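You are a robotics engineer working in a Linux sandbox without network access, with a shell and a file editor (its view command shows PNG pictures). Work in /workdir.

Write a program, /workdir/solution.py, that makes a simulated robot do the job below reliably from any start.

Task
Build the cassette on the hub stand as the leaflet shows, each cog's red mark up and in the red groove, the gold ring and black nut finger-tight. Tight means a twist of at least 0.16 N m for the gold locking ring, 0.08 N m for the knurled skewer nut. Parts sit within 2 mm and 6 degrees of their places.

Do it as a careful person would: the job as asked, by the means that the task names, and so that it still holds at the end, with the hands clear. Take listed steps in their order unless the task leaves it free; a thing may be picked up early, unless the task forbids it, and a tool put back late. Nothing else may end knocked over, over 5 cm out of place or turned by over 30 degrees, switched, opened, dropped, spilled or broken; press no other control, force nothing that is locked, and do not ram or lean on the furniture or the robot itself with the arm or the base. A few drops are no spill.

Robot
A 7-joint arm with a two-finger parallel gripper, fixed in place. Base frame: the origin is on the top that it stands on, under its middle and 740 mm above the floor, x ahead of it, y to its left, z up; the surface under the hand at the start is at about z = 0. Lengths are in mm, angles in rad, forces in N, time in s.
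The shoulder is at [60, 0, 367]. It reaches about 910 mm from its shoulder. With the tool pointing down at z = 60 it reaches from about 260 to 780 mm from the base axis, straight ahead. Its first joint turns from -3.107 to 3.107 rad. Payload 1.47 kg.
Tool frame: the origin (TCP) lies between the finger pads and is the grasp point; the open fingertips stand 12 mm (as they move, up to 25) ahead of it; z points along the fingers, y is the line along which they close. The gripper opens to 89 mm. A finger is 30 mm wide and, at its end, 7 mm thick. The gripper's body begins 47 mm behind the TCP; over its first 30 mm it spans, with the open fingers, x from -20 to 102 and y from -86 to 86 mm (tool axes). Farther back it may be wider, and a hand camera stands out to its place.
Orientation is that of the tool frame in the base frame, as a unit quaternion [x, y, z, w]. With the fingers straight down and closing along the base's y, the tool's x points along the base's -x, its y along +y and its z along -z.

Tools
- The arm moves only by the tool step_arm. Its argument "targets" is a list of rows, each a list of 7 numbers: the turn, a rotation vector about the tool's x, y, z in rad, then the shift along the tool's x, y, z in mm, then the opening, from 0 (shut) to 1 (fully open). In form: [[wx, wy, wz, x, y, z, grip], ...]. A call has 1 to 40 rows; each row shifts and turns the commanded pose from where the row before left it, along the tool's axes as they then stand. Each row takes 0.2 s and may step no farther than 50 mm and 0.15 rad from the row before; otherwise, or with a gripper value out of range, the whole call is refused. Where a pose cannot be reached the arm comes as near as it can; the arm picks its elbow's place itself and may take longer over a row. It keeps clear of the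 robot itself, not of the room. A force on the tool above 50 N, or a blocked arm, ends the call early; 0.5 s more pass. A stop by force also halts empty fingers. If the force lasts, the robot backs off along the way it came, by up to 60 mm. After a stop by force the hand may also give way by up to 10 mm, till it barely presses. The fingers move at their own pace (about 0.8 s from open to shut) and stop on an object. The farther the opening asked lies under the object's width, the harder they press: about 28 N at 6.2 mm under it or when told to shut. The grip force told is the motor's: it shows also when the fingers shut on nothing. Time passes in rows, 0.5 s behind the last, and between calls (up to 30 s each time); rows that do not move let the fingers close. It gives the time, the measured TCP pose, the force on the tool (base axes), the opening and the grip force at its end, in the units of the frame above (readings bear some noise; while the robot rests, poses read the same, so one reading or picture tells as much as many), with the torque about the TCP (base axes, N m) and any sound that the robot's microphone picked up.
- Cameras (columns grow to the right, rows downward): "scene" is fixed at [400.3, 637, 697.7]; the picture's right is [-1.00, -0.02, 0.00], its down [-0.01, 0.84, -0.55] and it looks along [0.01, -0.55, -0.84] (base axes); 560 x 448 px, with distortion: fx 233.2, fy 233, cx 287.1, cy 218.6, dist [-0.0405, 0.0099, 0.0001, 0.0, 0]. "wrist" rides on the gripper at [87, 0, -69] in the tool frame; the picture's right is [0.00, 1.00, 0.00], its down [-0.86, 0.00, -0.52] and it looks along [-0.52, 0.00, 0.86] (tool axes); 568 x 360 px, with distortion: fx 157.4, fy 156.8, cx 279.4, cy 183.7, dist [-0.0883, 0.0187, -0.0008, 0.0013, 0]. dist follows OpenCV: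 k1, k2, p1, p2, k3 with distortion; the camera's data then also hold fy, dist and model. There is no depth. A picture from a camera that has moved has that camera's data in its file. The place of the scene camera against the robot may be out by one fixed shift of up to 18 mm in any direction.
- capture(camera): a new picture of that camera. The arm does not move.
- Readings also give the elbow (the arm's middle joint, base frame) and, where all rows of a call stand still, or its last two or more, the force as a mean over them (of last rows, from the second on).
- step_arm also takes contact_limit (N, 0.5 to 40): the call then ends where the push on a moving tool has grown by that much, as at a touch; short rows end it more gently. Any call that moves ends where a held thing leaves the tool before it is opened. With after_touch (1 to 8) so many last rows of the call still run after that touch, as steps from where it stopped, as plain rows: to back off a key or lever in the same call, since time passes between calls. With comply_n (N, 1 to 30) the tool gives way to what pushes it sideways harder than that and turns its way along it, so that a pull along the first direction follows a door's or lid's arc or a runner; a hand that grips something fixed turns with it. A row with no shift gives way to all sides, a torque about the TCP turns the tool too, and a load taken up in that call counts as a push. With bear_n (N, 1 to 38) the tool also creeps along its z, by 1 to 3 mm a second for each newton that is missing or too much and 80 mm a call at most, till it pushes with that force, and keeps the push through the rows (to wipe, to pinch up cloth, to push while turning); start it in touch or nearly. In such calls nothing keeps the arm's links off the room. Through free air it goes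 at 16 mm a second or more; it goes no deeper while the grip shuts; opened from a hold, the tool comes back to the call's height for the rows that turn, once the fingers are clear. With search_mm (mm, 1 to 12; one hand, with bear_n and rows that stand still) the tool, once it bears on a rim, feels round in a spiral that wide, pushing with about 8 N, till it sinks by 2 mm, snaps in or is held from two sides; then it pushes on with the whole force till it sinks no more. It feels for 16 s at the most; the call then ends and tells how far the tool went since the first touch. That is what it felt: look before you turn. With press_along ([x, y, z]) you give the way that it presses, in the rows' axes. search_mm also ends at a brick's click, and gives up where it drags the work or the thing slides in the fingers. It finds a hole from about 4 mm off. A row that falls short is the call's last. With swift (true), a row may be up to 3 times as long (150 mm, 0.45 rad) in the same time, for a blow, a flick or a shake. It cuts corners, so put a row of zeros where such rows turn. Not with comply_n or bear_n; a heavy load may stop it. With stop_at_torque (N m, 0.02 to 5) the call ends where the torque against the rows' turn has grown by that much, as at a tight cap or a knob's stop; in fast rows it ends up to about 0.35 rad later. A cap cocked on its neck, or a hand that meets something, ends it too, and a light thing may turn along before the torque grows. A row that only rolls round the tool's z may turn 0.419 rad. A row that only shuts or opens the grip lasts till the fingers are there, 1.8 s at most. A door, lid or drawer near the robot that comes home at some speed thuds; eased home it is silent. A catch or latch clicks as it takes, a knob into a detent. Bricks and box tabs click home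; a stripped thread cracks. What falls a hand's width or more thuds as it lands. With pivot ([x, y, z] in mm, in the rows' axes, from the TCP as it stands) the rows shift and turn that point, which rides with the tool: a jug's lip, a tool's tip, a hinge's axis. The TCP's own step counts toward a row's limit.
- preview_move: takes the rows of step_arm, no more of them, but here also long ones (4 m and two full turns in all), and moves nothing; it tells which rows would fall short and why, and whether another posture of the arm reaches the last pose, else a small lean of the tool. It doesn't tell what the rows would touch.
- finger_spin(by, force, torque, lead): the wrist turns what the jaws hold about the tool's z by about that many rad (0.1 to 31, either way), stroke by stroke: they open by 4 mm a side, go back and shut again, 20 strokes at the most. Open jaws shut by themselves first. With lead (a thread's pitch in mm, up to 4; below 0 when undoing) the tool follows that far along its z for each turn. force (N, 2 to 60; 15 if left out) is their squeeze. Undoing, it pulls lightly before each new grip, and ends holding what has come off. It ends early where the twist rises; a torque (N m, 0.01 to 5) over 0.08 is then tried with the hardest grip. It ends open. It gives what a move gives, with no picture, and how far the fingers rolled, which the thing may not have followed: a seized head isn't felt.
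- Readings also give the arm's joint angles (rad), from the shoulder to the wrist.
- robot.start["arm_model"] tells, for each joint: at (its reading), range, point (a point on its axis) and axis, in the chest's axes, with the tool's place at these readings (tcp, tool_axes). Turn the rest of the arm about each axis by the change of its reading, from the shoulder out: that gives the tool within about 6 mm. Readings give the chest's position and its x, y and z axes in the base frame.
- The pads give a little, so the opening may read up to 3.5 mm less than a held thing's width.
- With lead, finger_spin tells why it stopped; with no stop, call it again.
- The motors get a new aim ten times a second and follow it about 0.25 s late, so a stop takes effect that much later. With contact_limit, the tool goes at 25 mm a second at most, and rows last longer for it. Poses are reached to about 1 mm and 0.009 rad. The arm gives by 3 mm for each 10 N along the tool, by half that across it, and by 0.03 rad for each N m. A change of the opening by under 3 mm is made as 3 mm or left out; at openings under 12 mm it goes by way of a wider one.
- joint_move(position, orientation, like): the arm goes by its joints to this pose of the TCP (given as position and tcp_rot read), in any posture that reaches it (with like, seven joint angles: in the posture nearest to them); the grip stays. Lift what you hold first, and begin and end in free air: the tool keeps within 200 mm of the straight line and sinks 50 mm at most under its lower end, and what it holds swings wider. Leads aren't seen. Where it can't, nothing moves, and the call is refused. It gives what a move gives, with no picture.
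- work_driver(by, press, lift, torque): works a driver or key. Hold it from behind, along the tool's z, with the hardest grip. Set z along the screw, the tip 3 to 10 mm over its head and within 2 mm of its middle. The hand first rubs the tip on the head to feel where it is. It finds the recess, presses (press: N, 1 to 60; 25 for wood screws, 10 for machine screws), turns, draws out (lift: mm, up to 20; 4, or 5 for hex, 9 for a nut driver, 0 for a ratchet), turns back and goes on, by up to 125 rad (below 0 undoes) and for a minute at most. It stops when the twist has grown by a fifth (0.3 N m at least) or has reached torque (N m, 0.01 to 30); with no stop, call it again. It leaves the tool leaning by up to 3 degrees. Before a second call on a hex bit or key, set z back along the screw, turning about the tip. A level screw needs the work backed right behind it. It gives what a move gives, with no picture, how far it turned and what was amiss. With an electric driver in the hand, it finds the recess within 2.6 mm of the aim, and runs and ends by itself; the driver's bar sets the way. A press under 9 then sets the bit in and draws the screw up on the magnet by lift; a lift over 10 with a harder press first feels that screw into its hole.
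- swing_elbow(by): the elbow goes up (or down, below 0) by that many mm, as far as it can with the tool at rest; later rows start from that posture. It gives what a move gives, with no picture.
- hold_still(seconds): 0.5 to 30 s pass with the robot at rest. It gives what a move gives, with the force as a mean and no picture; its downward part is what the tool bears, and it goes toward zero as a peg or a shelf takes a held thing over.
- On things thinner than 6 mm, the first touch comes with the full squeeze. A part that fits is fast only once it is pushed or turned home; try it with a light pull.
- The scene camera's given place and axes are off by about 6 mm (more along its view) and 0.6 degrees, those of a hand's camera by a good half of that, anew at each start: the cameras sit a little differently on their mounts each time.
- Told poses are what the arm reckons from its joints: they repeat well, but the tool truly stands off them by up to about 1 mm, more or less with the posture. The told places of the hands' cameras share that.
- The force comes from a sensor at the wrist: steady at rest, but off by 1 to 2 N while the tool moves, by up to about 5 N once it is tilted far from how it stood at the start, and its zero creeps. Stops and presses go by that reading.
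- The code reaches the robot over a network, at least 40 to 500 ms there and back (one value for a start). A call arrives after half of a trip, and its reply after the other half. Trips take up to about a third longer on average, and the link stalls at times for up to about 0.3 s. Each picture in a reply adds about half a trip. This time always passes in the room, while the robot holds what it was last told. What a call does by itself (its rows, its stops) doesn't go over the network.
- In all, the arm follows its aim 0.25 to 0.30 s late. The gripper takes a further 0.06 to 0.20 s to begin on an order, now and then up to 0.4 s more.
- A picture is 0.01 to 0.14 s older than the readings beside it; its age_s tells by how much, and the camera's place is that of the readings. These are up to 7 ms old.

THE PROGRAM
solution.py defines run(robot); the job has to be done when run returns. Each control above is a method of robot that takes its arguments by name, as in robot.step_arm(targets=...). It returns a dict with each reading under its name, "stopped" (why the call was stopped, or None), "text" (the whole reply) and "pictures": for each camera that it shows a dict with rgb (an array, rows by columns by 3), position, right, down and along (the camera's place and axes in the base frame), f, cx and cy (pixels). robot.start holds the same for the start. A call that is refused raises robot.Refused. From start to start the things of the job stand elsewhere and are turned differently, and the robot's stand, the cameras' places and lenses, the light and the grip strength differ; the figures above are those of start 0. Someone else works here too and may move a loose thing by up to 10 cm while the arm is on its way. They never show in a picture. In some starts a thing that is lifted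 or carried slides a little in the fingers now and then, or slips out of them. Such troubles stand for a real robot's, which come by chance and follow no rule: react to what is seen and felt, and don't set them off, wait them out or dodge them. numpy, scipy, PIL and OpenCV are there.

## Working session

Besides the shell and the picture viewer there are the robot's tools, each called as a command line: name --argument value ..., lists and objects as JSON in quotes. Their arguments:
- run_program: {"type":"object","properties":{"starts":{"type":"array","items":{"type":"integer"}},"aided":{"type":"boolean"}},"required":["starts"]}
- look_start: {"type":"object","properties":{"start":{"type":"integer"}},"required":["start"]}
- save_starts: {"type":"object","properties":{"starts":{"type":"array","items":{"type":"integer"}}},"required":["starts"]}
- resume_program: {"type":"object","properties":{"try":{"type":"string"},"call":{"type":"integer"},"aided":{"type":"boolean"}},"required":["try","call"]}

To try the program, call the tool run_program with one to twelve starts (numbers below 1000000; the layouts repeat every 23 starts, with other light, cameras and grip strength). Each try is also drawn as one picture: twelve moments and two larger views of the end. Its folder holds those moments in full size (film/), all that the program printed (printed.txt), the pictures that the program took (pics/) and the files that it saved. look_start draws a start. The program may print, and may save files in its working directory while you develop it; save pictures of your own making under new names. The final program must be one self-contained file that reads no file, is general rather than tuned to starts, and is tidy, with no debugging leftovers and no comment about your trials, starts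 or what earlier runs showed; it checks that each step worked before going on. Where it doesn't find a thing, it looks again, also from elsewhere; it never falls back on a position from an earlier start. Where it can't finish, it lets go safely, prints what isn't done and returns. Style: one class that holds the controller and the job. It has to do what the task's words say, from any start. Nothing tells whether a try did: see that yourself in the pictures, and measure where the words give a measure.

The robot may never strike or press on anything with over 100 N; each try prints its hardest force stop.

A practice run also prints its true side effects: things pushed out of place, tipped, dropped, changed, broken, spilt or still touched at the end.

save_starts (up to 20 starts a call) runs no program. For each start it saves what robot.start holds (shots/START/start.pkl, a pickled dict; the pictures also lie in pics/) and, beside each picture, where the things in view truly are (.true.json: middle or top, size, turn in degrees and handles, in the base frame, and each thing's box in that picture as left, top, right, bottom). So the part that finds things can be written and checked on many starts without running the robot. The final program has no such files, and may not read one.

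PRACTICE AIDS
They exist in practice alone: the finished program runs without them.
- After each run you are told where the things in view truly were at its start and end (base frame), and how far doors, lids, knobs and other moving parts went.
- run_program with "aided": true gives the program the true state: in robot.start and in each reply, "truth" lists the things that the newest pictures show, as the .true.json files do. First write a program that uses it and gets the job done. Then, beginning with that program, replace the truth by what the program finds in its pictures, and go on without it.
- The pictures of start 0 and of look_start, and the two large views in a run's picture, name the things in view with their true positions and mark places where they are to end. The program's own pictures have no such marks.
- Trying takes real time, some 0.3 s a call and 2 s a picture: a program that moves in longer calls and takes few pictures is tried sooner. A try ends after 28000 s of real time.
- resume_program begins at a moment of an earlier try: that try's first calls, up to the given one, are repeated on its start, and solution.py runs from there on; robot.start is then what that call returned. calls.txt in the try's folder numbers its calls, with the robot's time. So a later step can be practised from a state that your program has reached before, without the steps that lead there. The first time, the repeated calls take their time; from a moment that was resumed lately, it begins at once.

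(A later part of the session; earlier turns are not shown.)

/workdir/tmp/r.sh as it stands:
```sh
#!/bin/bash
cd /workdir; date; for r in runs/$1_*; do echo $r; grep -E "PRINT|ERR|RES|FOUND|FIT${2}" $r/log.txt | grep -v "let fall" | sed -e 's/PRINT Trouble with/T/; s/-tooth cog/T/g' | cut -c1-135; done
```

run_program --starts '[37,5,35,1]' --aided true

```text
start 37: the program ran to its end; ended at 393 s after 211 calls; force stops 0; side effects: none; picture: runs/041_start37/film.png
truly, at the start (base frame, mm): cog spacer middle [426.0, -68.0, 24.0], turned 40.0 degrees; thirty two tooth cog middle [596.0, 408.0, 78.0], turned -140.0 degrees; cog spacer middle [485.0, -18.0, 24.0], turned 40.0 degrees; twenty eight tooth cog middle [284.0, 142.0, 70.0], turned -140.0 degrees; cog spacer middle [544.0, 33.0, 24.0], turned 40.0 degrees; twenty four tooth cog middle [627.0, 372.0, 62.0], turned -140.0 degrees; cog spacer middle [604.0, 83.0, 24.0], turned 40.0 degrees; twenty one tooth cog middle [315.0, 106.0, 56.0], turned -140.0 degrees; cog spacer middle [663.0, 134.0, 24.0], turned 40.0 degrees; eighteen tooth cog middle [345.0, 71.0, 50.0], turned -140.0 degrees; sixteen tooth cog middle [657.0, 336.0, 46.0], turned -140.0 degrees; fourteen tooth cog middle [704.0, 274.0, 21.0], turned 15.0 degrees; twelve tooth cog middle [400.0, 15.0, 22.0], turned 80.0 degrees; gold locking ring middle [486.0, 75.0, 25.0], turned 40.0 degrees; knurled skewer nut middle [361.0, 221.0, 22.0], turned 24.0 degrees; hub stand middle [479.0, 230.0, 101.0], turned 40.0 degrees
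truly, at the end (base frame, mm): cog spacer middle [424.0, -67.0, 23.0], turned 40.0 degrees; thirty two tooth cog middle [596.0, 408.0, 78.0], turned -140.0 degrees; cog spacer middle [485.0, -18.0, 24.0], turned 40.0 degrees; twenty eight tooth cog middle [284.0, 142.0, 70.0], turned -140.0 degrees; cog spacer middle [544.0, 33.0, 24.0], turned 40.0 degrees; twenty four tooth cog middle [627.0, 372.0, 62.0], turned -140.0 degrees; cog spacer middle [479.0, 230.0, 128.0], turned 91.0 degrees; twenty one tooth cog middle [315.0, 106.0, 56.0], turned -140.0 degrees; cog spacer middle [663.0, 134.0, 24.0], turned 40.0 degrees; eighteen tooth cog middle [398.0, -33.0, 26.0], turned -134.0 degrees; cog spacer middle [722.0, 185.0, 24.0], turned 40.0 degrees; sixteen tooth cog middle [403.0, -43.0, 28.0], turned -134.0 degrees; cog spacer middle [782.0, 235.0, 24.0], turned 40.0 degrees; fourteen tooth cog middle [626.0, 184.0, 13.0], turned 14.0 degrees; twelve tooth cog middle [400.0, 15.0, 22.0], turned 80.0 degrees; gold locking ring middle [486.0, 75.0, 25.0], turned 40.0 degrees

start 5: the program ran to its end; ended at 233 s after 111 calls; force stops 0; side effects: none; picture: runs/041_start5/film.png
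truly, at the start (base frame, mm): cog spacer middle [291.0, -200.0, 24.0], turned 4.0 degrees; thirty two tooth cog middle [712.0, 81.0, 78.0], turned -176.0 degrees; cog spacer middle [369.0, -194.0, 24.0], turned 4.0 degrees; twenty eight tooth cog middle [303.0, 53.0, 70.0], turned -176.0 degrees; cog spacer middle [446.0, -189.0, 24.0], turned 4.0 degrees; twenty four tooth cog middle [715.0, 35.0, 62.0], turned -176.0 degrees; cog spacer middle [524.0, -184.0, 24.0], turned 4.0 degrees; twenty one tooth cog middle [306.0, 6.0, 56.0], turned -176.0 degrees; cog spacer middle [602.0, -178.0, 24.0], turned 4.0 degrees; eighteen tooth cog middle [309.0, -40.0, 50.0], turned -176.0 degrees; cog spacer middle [680.0, -173.0, 24.0], turned 4.0 degrees; sixteen tooth cog middle [718.0, -12.0, 46.0], turned -176.0 degrees; cog spacer middle [758.0, -168.0, 24.0], turned 4.0 degrees; fourteen tooth cog middle [718.0, -90.0, 21.0], turned -21.0 degrees; twelve tooth cog middle [319.0, -118.0, 22.0], turned 44.0 degrees; gold locking ring middle [425.0, -120.0, 25.0], turned 4.0 degrees
truly, at the end (base frame, mm): cog spacer middle [290.0, -199.0, 24.0], turned 3.0 degrees; thirty two tooth cog middle [712.0, 81.0, 78.0], turned -176.0 degrees; cog spacer middle [369.0, -194.0, 24.0], turned 4.0 degrees; twenty eight tooth cog middle [303.0, 53.0, 70.0], turned -176.0 degrees; cog spacer middle [446.0, -189.0, 24.0], turned 4.0 degrees; twenty four tooth cog middle [715.0, 35.0, 62.0], turned -176.0 degrees; cog spacer middle [511.0, 7.0, 128.0], turned 27.0 degrees; twenty one tooth cog middle [306.0, 6.0, 56.0], turned -176.0 degrees; cog spacer middle [602.0, -178.0, 24.0], turned 4.0 degrees; eighteen tooth cog middle [580.0, -113.0, 13.0], turned 4.0 degrees; cog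 spacer middle [680.0, -173.0, 24.0], turned 4.0 degrees; sixteen tooth cog middle [282.0, -162.0, 21.0], turned -153.0 degrees; cog spacer middle [758.0, -168.0, 24.0], turned 4.0 degrees; fourteen tooth cog middle [512.0, 15.0, 163.0], turned -19.0 degrees; twelve tooth cog middle [320.0, -117.0, 22.0], turned 44.0 degrees; gold locking ring middle [425.0, -120.0, 25.0], turned 4.0 degrees

start 35: the program ran to its end; ended at 955 s after 435 calls; force stops 0; side effects: none; picture: runs/041_start35/film.png
truly, at the start (base frame, mm): cog spacer middle [324.0, -63.0, 24.0], turned 0.0 degrees; thirty two tooth cog middle [762.0, 190.0, 78.0], turned -180.0 degrees; cog spacer middle [402.0, -63.0, 24.0], turned 0.0 degrees; twenty eight tooth cog middle [352.0, 188.0, 70.0], turned -180.0 degrees; cog spacer middle [480.0, -63.0, 24.0], turned 0.0 degrees; twenty four tooth cog middle [762.0, 143.0, 62.0], turned -180.0 degrees; cog spacer middle [558.0, -62.0, 24.0], turned 0.0 degrees; twenty one tooth cog middle [352.0, 141.0, 56.0], turned -180.0 degrees; cog spacer middle [636.0, -62.0, 24.0], turned 0.0 degrees; eighteen tooth cog middle [352.0, 94.0, 50.0], turned -180.0 degrees; cog spacer middle [714.0, -62.0, 24.0], turned 0.0 degrees; sixteen tooth cog middle [762.0, 96.0, 46.0], turned -180.0 degrees; cog spacer middle [792.0, -61.0, 24.0], turned 0.0 degrees; fourteen tooth cog middle [757.0, 18.0, 21.0], turned -25.0 degrees; twelve tooth cog middle [357.0, 17.0, 22.0], turned 40.0 degrees; gold locking ring middle [462.0, 7.0, 25.0], turned 0.0 degrees
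truly, at the end (base frame, mm): cog spacer middle [324.0, -63.0, 24.0], turned 0.0 degrees; thirty two tooth cog middle [762.0, 190.0, 78.0], turned -180.0 degrees; cog spacer middle [402.0, -63.0, 24.0], turned 0.0 degrees; twenty eight tooth cog middle [352.0, 189.0, 70.0], turned -180.0 degrees; cog spacer middle [480.0, -63.0, 24.0], turned 0.0 degrees; twenty four tooth cog middle [762.0, 143.0, 62.0], turned -180.0 degrees; cog spacer middle [557.0, 129.0, 128.0], turned 65.0 degrees; twenty one tooth cog middle [352.0, 142.0, 56.0], turned -180.0 degrees; cog spacer middle [636.0, -62.0, 24.0], turned 0.0 degrees; eighteen tooth cog middle [614.0, 5.0, 13.0], turned 0.0 degrees; cog spacer middle [714.0, -62.0, 24.0], turned 0.0 degrees; sixteen tooth cog middle [612.0, 11.0, 15.0], turned -1.0 degrees; cog spacer middle [792.0, -61.0, 24.0], turned 0.0 degrees; fourteen tooth cog middle [656.0, 31.0, 15.0], turned 31.0 degrees; twelve tooth cog middle [357.0, 17.0, 22.0], turned 40.0 degrees; gold locking ring middle [462.0, 7.0, 25.0], turned 0.0 degrees

start 1: the program ran to its end; ended at 214 s after 110 calls; force stops 1, the hardest at 51 N; side effects: cog on the floor; picture: runs/041_start1/film.png
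truly, at the start (base frame, mm): cog spacer middle [314.0, -224.0, 24.0], turned -1.0 degrees; thirty two tooth cog middle [759.0, 18.0, 78.0], turned 179.0 degrees; cog spacer middle [392.0, -226.0, 24.0], turned -1.0 degrees; twenty eight tooth cog middle [349.0, 27.0, 70.0], turned 179.0 degrees; cog spacer middle [470.0, -228.0, 24.0], turned -1.0 degrees; twenty four tooth cog middle [758.0, -29.0, 62.0], turned 179.0 degrees; cog spacer middle [548.0, -230.0, 24.0], turned -1.0 degrees; twenty one tooth cog middle [348.0, -20.0, 56.0], turned 179.0 degrees; cog spacer middle [626.0, -231.0, 24.0], turned -1.0 degrees; eighteen tooth cog middle [347.0, -67.0, 50.0], turned 179.0 degrees; cog spacer middle [704.0, -233.0, 24.0], turned -1.0 degrees; sixteen tooth cog middle [757.0, -76.0, 46.0], turned 179.0 degrees; cog spacer middle [782.0, -235.0, 24.0], turned -1.0 degrees; fourteen tooth cog middle [750.0, -154.0, 21.0], turned -26.0 degrees; twelve tooth cog middle [350.0, -145.0, 22.0], turned 39.0 degrees; gold locking ring middle [455.0, -157.0, 25.0], turned -1.0 degrees
truly, at the end (base frame, mm): cog spacer middle [315.0, -223.0, 24.0], turned 4.0 degrees; thirty two tooth cog middle [759.0, 18.0, 79.0], turned 179.0 degrees; cog spacer middle [392.0, -226.0, 24.0], turned -1.0 degrees; twenty eight tooth cog middle [349.0, 27.0, 70.0], turned 179.0 degrees; cog spacer middle [470.0, -228.0, 24.0], turned -1.0 degrees; twenty four tooth cog middle [758.0, -29.0, 62.0], turned 179.0 degrees; cog spacer middle [553.0, -38.0, 128.0], turned 23.0 degrees; twenty one tooth cog middle [348.0, -20.0, 56.0], turned 179.0 degrees; cog spacer middle [626.0, -231.0, 24.0], turned -1.0 degrees; eighteen tooth cog middle [293.0, -301.0, 1.0], turned 136.0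 degrees; cog spacer middle [704.0, -233.0, 24.0], turned -1.0 degrees; sixteen tooth cog middle [198.0, -189.0, -739.0], turned -62.0 degrees; cog spacer middle [782.0, -235.0, 24.0], turned -1.0 degrees; fourteen tooth cog middle [753.0, -148.0, 21.0], turned -20.0 degrees; twelve tooth cog middle [350.0, -145.0, 22.0], turned 39.0 degrees; gold locking ring middle [455.0, -157.0, 25.0], turned -1.0 degrees
```

```bash
cd /workdir; tmp/r.sh 041 NONE | sed -e 's/ mark ([^)]*)//'
```

```text
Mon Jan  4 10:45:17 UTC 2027
runs/041_start1
FOUND (78.9 69.1 13.5) n (-0.00 0.00 1.00) ['cog space(79.2 69.8 14.0) yaw 14 tilt 0']
RES ok spacer 4
RES FAIL the 18T a place is out of reach
RES FAIL the 16T a place is out of reach
RES FAIL the 14T the fingers did not get it
runs/041_start35
FOUND (41.3 69.1 13.5) n (0.00 -0.00 1.00) ['cog space(41.9 68.6 14.0) yaw 33 tilt 0']
RES ok spacer 4
FOUND (60.0 67.2 13.0) n (-0.00 -0.00 1.00) ['eighteen (60.9 66.5 13.0) yaw 1 tilt 0']
T the 18T: the fingers met something beside it
FOUND (60.0 67.1 13.0) n (0.00 0.00 1.00) ['eighteen (60.9 66.5 13.0) yaw 1 tilt 0']
T the 18T: the fingers met something beside it
FOUND (60.1 67.2 13.0) n (0.00 0.00 1.00) ['eighteen (60.9 66.5 13.0) yaw 1 tilt 0']
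T the 18T: the fingers met something beside it
RES FAIL the 18T the 18T could not be fitted
FOUND (63.8 63.1 20.3) n (0.15 -0.15 0.98) ['eighteen (60.9 66.5 13.0) yaw 1 tilt 0', 'sixteen t(59.9 73.5 15.
T the 16T: the fingers did not get it
FOUND (64.0 64.2 20.8) n (0.14 -0.18 0.97) ['eighteen (60.9 67.5 13.0) yaw 1 tilt 0', 'sixteen t(58.9 73.5 15.
T the 16T: the fingers did not get it
FOUND (61.5 63.5 20.0) n (0.12 -0.16 0.98) ['eighteen (58.9 67.5 13.0) yaw -0 tilt 0', 'sixteen t(57.9 73.5 15
T the 16T: the fingers did not get it
RES FAIL the 16T the 16T could not be fitted
FOUND (96.3 74.4 17.0) n (0.13 -0.02 0.99) ['fourteen (96.9 74.2 16.0) yaw 29 tilt 5']
T the 14T: the fingers did not get it
FOUND (100.5 84.4 16.9) n (0.13 0.03 0.99) ['fourteen (101.0 84.2 15.0) yaw 29 tilt 5']
T the 14T: the fingers did not get it
FOUND (98.4 92.8 16.8) n (0.12 0.03 0.99) ['fourteen (99.0 92.2 15.0) yaw 30 tilt 5']
T the 14T: the fingers did not get it
RES FAIL the 14T the 14T could not be fitted
runs/041_start37
FOUND (87.4 68.5 13.5) n (-0.00 -0.00 1.00) ['cog space(87.6 68.8 14.0) yaw 50 tilt 0']
RES ok spacer 4
RES FAIL the 18T a place is out of reach
RES FAIL the 16T a place is out of reach
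FOUND (86.5 72.2 13.0) n (0.00 0.00 1.00) ['fourteen (86.6 72.3 13.0) yaw -24 tilt 0']
T the 14T: the fingers did not get it
FOUND (87.6 71.5 13.0) n (-0.00 0.00 1.00) ['fourteen (87.3 71.6 13.0) yaw -25 tilt 0']
T the 14T: the fingers did not get it
FOUND (88.4 68.3 13.0) n (0.00 0.00 1.00) ['fourteen (88.3 68.2 13.0) yaw -25 tilt 0']
T the 14T: the fingers did not get it
RES FAIL the 14T the 14T could not be fitted
runs/041_start5
FOUND (20.9 69.3 13.5) n (0.00 0.00 1.00) ['cog space(21.3 70.0 14.0) yaw -13 tilt 0']
RES ok spacer 4
RES FAIL the 18T a place is out of reach
RES FAIL the 16T a place is out of reach
RES FAIL the 14T stopped in row 5: the held thing left the tool; the commanded pose is now the measured one
```

```bash
cd /workdir && ls && wc -l dev/main.py && sed -n 1,330p dev/main.py
```

```text
dev
log.txt
pics
runs
shots
solution.py
start0
states.pkl
tmp
1111 dev/main.py
"""Build a bicycle cassette on the hub stand.

All places are in the frame of the kit's board: the origin lies on the table under the
middle spacer peg, x runs along the row of pegs, y points to the hub and z is up.
Lengths are in mm and angles in degrees unless a name says otherwise.
"""
from contextlib import suppress
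from itertools import product
from types import SimpleNamespace

import cv2
import numpy as np
from scipy.ndimage import gaussian_filter1d, map_coordinates
from scipy.optimize import least_squares
from scipy.spatial.transform import Rotation

X, Y, Z = np.eye(3)
FLAT = np.eye(3)
FULL_OPENING = 88.9
WRIST_END = 2.8

BOARD_TOP, STAND_TOP = 12.0, 20.0
PEGS = np.array([[x, 0.0, 23.5] for x in range(-234, 235, 78)])
HUB = np.array([0.0, 191.9, 0.0])
SEAT, RIM, SKEWER_TOP, CLEAR = 126.3, 163.0, 188.0, 240.0
LOOKOUT = np.array([0.0, 80.0, 260.0])
VIEWPOINTS = ((130, 90), (165, 160), (70, 40))
STACK_PITCH, THREAD_PITCH = 4.7, 1.0
RING_TORQUE, NUT_TORQUE = 0.16, 0.08
# teeth: middle of the cog in the kit, width, turn of its mark
COGS = {32: ((205, 252, 78.4), 133, -5), 28: ((-205, 252, 70), 117, -5),
        24: ((205, 205, 62.3), 101, -5), 21: ((-205, 205, 56), 89, -5),
        18: ((-205, 158, 50.3), 77, -5), 16: ((205, 158, 46), 68.6, -5),
        14: ((200, 80, 21), 60, -25), 12: ((-200, 80, 24), 52, 40)}
# rounded boxes: x, y, half length, half width, rounding, top
HOLDERS = [(200, 80, 0, 0, 30, 26), (-200, 80, 0, 0, 26, 26), (-95, 70, 0, 0, 20, 30),
           *((x, 0, 0, 0, 21, 26) for x in PEGS[:, 0]),
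           *((x, y, 42, 7, 0, 34) for x in (205, -205) for y in (158, 205, 252))]
LEAFLET = [(0, y + 200, 400, 0, 200, top) for y, top in ((290, 45), (333, 75), (350, 100), (365, 270))]
FIXTURES = [(0, 122.5, 298, 153.5, 0, BOARD_TOP), (0, HUB[1], 70, 70, 0, STAND_TOP),
            (0, HUB[1], 0, 0, 67, 140), (0, HUB[1], 0, 0, 45, SKEWER_TOP), *LEAFLET, *HOLDERS]


def vec(*values):
    return np.array(values, float)


def norm(v):
    return np.linalg.norm(v, axis=-1)


def rot(axis, degrees):
    return Rotation.from_rotvec(np.radians(degrees) * np.array(axis) / norm(axis)).as_matrix()


def rotvec(matrix):
    return Rotation.from_matrix(matrix).as_rotvec()


def heading(v):
    return np.degrees(np.arctan2(v[1], v[0]))


def wrap(degrees):
    return (degrees + 180) % 360 - 180


def down(yaw, pitch=0):
    """Tool axes with the fingers down and the camera toward yaw; pitch 90 lays them level."""
    return rot(Z, yaw) @ rot(X, 180 - pitch)


def at_height(point, z):
    return vec(point[0], point[1], z)


def upright(turn):
    """Axes of a cog that stands in a rack with its mark to the front."""
    return rot(Y, turn) @ rot([0, -1, 1], 180)


def fingertip(gap):
    """How far the fingertips stand ahead of the tool's origin."""
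    return np.interp(gap, (20, 41, 62, 89), (25.5, 24.2, 20.8, 12.5))


def box_distance(boxes, points):
    """Level distance from each rounded box to each point."""
    boxes = np.reshape(boxes, (-1,) + (1,) * (points.ndim - 1) + (6,))
    beyond = abs(points[..., :2] - boxes[..., :2]) - boxes[..., 2:4]
    return norm(np.maximum(beyond, 0)) + np.minimum(beyond.max(-1), 0) - boxes[..., 4]


def ground(places, radius=0):
    """Height of the hub's stand, the board or the table under things of this radius."""
    board, stand = box_distance(FIXTURES[:2], places) <= radius
    return np.where(stand, STAND_TOP, BOARD_TOP * board)


def lies_flush(part):
    return part.middle[2] - ground(part.middle) < 2


def make_part(name, kind, middle, width, foot, depth, under=0.0, teeth=0, turn=0.0, lean=0):
    """A part of the kit.

    The fingers grip it round its middle, which lies foot above its underside and depth ahead of
    the tool's origin, with the tool leaning by lean. Under is the top of the cog fitted before it.
    A lost part has to be looked for; barred lists the yaws at which the hand could not get to it.
    """
    axes = upright(turn) if teeth > 14 else rot(Z, turn)
    return SimpleNamespace(name=name, kind=kind, middle=vec(*middle), axes=axes, home=vec(*middle), home_axes=axes,
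                           width=width, foot=foot, depth=depth, under=under, teeth=teeth, lean=lean,
                           racked=teeth > 14, lost=kind == "nut", misses=0, barred=[])


def kit():
    """The parts in the order of the leaflet."""
    parts = []
    for index, (teeth, (middle, width, turn)) in enumerate(COGS.items()):
        under = SEAT + index * STACK_PITCH
        if teeth > 12:
            parts.append(make_part(f"spacer {index + 1}", "spacer", PEGS[index], 41, 1.5,
                                   20.3 if teeth == 14 else 17.5, under, lean=6 if index else -3))
        foot, depth = (4, 19.5) if teeth == 12 else (1, fingertip(width) - 3)
        parts.append(make_part(f"the {teeth}-tooth cog", "cog", middle, width, foot, depth, under, teeth, turn))
    return parts + [make_part("the gold ring", "ring", (-95, 70, 28), 39, 8, 18.5),
                    make_part("the skewer nut", "nut", HUB, 19, 10, 20)]


def spokes(count, phase=0):
    angles = np.radians(phase + np.arange(count) * 360 / count)
    return np.c_[np.cos(angles), np.sin(angles), np.zeros(count)]


def grid(reach, step):
    """Level offsets on a square grid, shaped (n, 1, 3)."""
    line = np.arange(-reach, reach + 1e-6, step)
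    return np.stack(np.meshgrid(line, line, [0.0]), -1).reshape(-1, 1, 3)


def make_view(picture, fit, wrist=True):
    """A picture with its camera in the board's frame; fit = camera mount error, board pose."""
    mount = fit[:6] * wrist
    axes = np.array([picture["right"], picture["down"], picture["along"]], float).T
    board = rot(Z, fit[8])
    place = picture["position"] + axes @ mount[:3] - vec(fit[6], fit[7], 0)
    return SimpleNamespace(
        rgb=picture["rgb"], wrist=wrist, at=place @ board, dist=picture["dist"],
        axes=board.T @ axes @ Rotation.from_rotvec(mount[3:]).as_matrix(),
        f=vec(picture["f"], picture["fy"]), c=vec(picture["cx"], picture["cy"]))


def project(view, points):
    q = (points - view.at) @ view.axes
    depth = np.maximum(q[..., 2], 1e-3)
    x, y = q[..., 0] / depth, q[..., 1] / depth
    k1, k2, p1, p2, k3 = view.dist
    r = x * x + y * y
    gain = 1 + r * (k1 + r * (k2 + r * k3))
    return np.stack([x * gain + 2 * p1 * x * y + p2 * (r + 2 * x * x),
                     y * gain + 2 * p2 * x * y + p1 * (r + 2 * y * y)], -1) * view.f + view.c


def sample(image, view, points):
    pixels = np.clip(project(view, points), -1, 1000)
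    return map_coordinates(image, [pixels[..., 1], pixels[..., 0]], order=1, mode="nearest")


def in_sight(view, points):
    """Which points lie in the picture and are not hidden by the gripper."""
    q = (points - view.at) @ view.axes
    u, v = np.moveaxis(project(view, points), -1, 0)
    rows, columns = view.rgb.shape[:2]
    seen = (q[..., 2] > 0.35 * norm(q)) & (u > 4) & (u < columns - 5) & (v > 4) & (v < rows - 5)
    if view.wrist:
        aside, below = abs(u - view.c[0]), v - view.c[1] - 20
        seen &= (below < 78) & ((below < 0) | (aside < 52) | (aside > 95 + below))
    return seen


def channel(view, index):
    return np.log(view.rgb[..., index].astype(np.float32) + 25)


def blur(image, sigma):
    return cv2.GaussianBlur(image, (0, 0), sigma)


def detail(image, sigma):
    return blur(image, sigma) - blur(image, 2.3 * sigma)


def tint(view):
    """Brightness and warmth of a picture as one complex image."""
    return blur(channel(view, 1), 0.6) + 2j * blur(channel(view, 0) - channel(view, 2), 0.9)


def bench_places(step, height):
    """A grid of places this far above the board and the table round it."""
    x, y = np.meshgrid(np.arange(-340.0, 341, step), np.arange(-118.0, 309, step))
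    places = np.stack([x, y, 0 * x], -1)
    places[..., 2] = height + ground(places, 7)
    return places


def best_places(places, score, least, apart):
    """Places where the score peaks, the best first."""
    score = score.astype(np.float32)
    peaks = (score > least) & (score == cv2.dilate(score, np.ones((apart, apart))))
    return places[peaks][np.argsort(-score[peaks])]


def band_mean(image, inner, outer):
    """Mean of the image over a ring around each pixel."""
    line = np.arange(-int(outer), int(outer) + 1)
    radius = np.hypot(*np.meshgrid(line, line))
    kernel = ((radius >= inner) & (radius <= outer)).astype(np.float32)
    return cv2.filter2D(image, -1, kernel / kernel.sum())


class CassetteBuilder:
    """Moves the arm in the board's frame and builds the cassette with it."""

    def __init__(self, robot):
        self.robot = robot
        self.model = robot.start.get("arm_model")
        self.reply = robot.start
        self.set_frame(np.zeros(9))
        self.opening = min(self.gap, FULL_OPENING)
        self.held_at, self.held_axes = np.zeros(3), FLAT
        self.way_back = []
        self.first_view = None
        self.floor = 0.0
        self.left = kit()

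    # ------------------------------------------------------------------ motion

    def set_frame(self, fit):
        self.fit = fit
        self.origin, self.board = vec(fit[6], fit[7], 0), rot(Z, fit[8])
        self.read(self.reply)
        self.aim = (self.p, self.axes)

    def read(self, reply):
        self.reply = reply
        self.p = (reply["position"] - self.origin) @ self.board
        self.axes = self.board.T @ Rotation.from_quat(reply["tcp_rot"]).as_matrix()
        self.force = vec(*reply.get("mean force", reply["force"])) @ self.board
        self.twist = reply["wrist_torque"][2]
        self.gap = reply["finger_gap"]
        self.joints = vec(*reply["joint angles"])

    def row(self, turn=(0, 0, 0), shift=(0, 0, 0)):
        return [*map(float, turn), *map(float, shift), self.opening / FULL_OPENING]

    def send(self, rows, **options):
        """Run rows; tell whether they ended early."""
        for first in range(0, len(rows), 40):
            self.read(self.robot.step_arm(targets=rows[first:first + 40], **options))
            if self.reply["stopped"] or "out of reach" in self.reply["text"]:
                self.aim = (self.p, self.axes)
                return True
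        return False

    def follow(self, legs, **options):
        """Go along legs (place, axes, mm per row); tell whether that ended early."""
        rows = []
        for place, axes, step in legs:
            start, start_axes = self.aim
            turn, shift = rotvec(start_axes.T @ axes), place - start
            count = max(1, int(np.ceil(max(norm(shift) / step, norm(turn) / 0.14) - 1e-6)))
            for k in range(count):
                now = start_axes @ Rotation.from_rotvec(turn * k / count).as_matrix()
                rows.append(self.row(turn / count, shift @ now / count))
            self.aim = (vec(*place), axes)
        return self.send(rows, **options)

    def glide(self, *legs):
        if self.follow(legs):
            raise RuntimeError(self.reply["stopped"] or "a place is out of reach")

    def feel(self, place, axes, step, limit):
        """Move until something is touched; tell whether it was."""
        touched = self.follow([(place, axes, step)], contact_limit=limit)
        if touched and "arm was blocked" in self.reply["text"]:
            # A stretched wrist may hold the arm up without a touch.
            touched = self.follow([(place, axes, step / 2)], contact_limit=limit)
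        if touched and "left the tool" in self.reply["text"]:
            raise RuntimeError(self.reply["stopped"])
        return touched

    def arrive(self, *legs):
        """Glide to a pose in free air and take out any drift of the commanded pose."""
        self.glide(*legs)
        place, axes = self.aim
        if norm(self.p - place) > 1.3 or norm(rotvec(self.axes.T @ axes)) > 0.012:
            self.aim = (self.p, self.axes)
            self.glide((place, axes, 10))

    def grip(self, opening):
        self.opening = float(opening)
        self.send([self.row()])

    def forward(self, joints):
        """Tool pose and joint axes in the base frame for these joint angles."""
        turn, shift, lines = np.eye(3), vec(*self.reply["chest position"]), []
        for angle, zero, axis, point in zip(joints, *(self.model[k] for k in ("at", "axis", "point"))):
            lines.append((turn @ axis, turn @ point + shift))
            step = rot(axis, np.degrees(angle - zero))
            shift = shift + turn @ (point - step @ point)
            turn = turn @ step
        directions, points = np.swapaxes(lines, 0, 1)
        return (turn @ self.model["tcp"] + shift, turn @ np.transpose(self.model["tool_axes"]),
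                directions, points)

    def posture(self, place, axes):
        """Elbow-up joint angles for a pose."""
        place, axes = self.origin + self.board @ place, self.board @ axes
        bearing = heading(place - 250 * axes[:, 2] - 60 * X)
        if axes[2, 2] < -0.5:
            ideal = vec(np.radians(bearing), 0.1, 0, 2, 0, 1,
                        np.radians(wrap(bearing - heading(axes[:, 0]))))
        else:
            ideal = vec(np.radians(bearing), 0.9, 0, 1.56, 1.15, 1.9, 2.2)
        low, high = np.transpose(self.model["range"])
        joints = ideal
        for k in range(40):
            tip, tool, directions, points = self.forward(joints)
            error = np.r_[(place - tip) / 300, rotvec(axes @ tool.T)]
```

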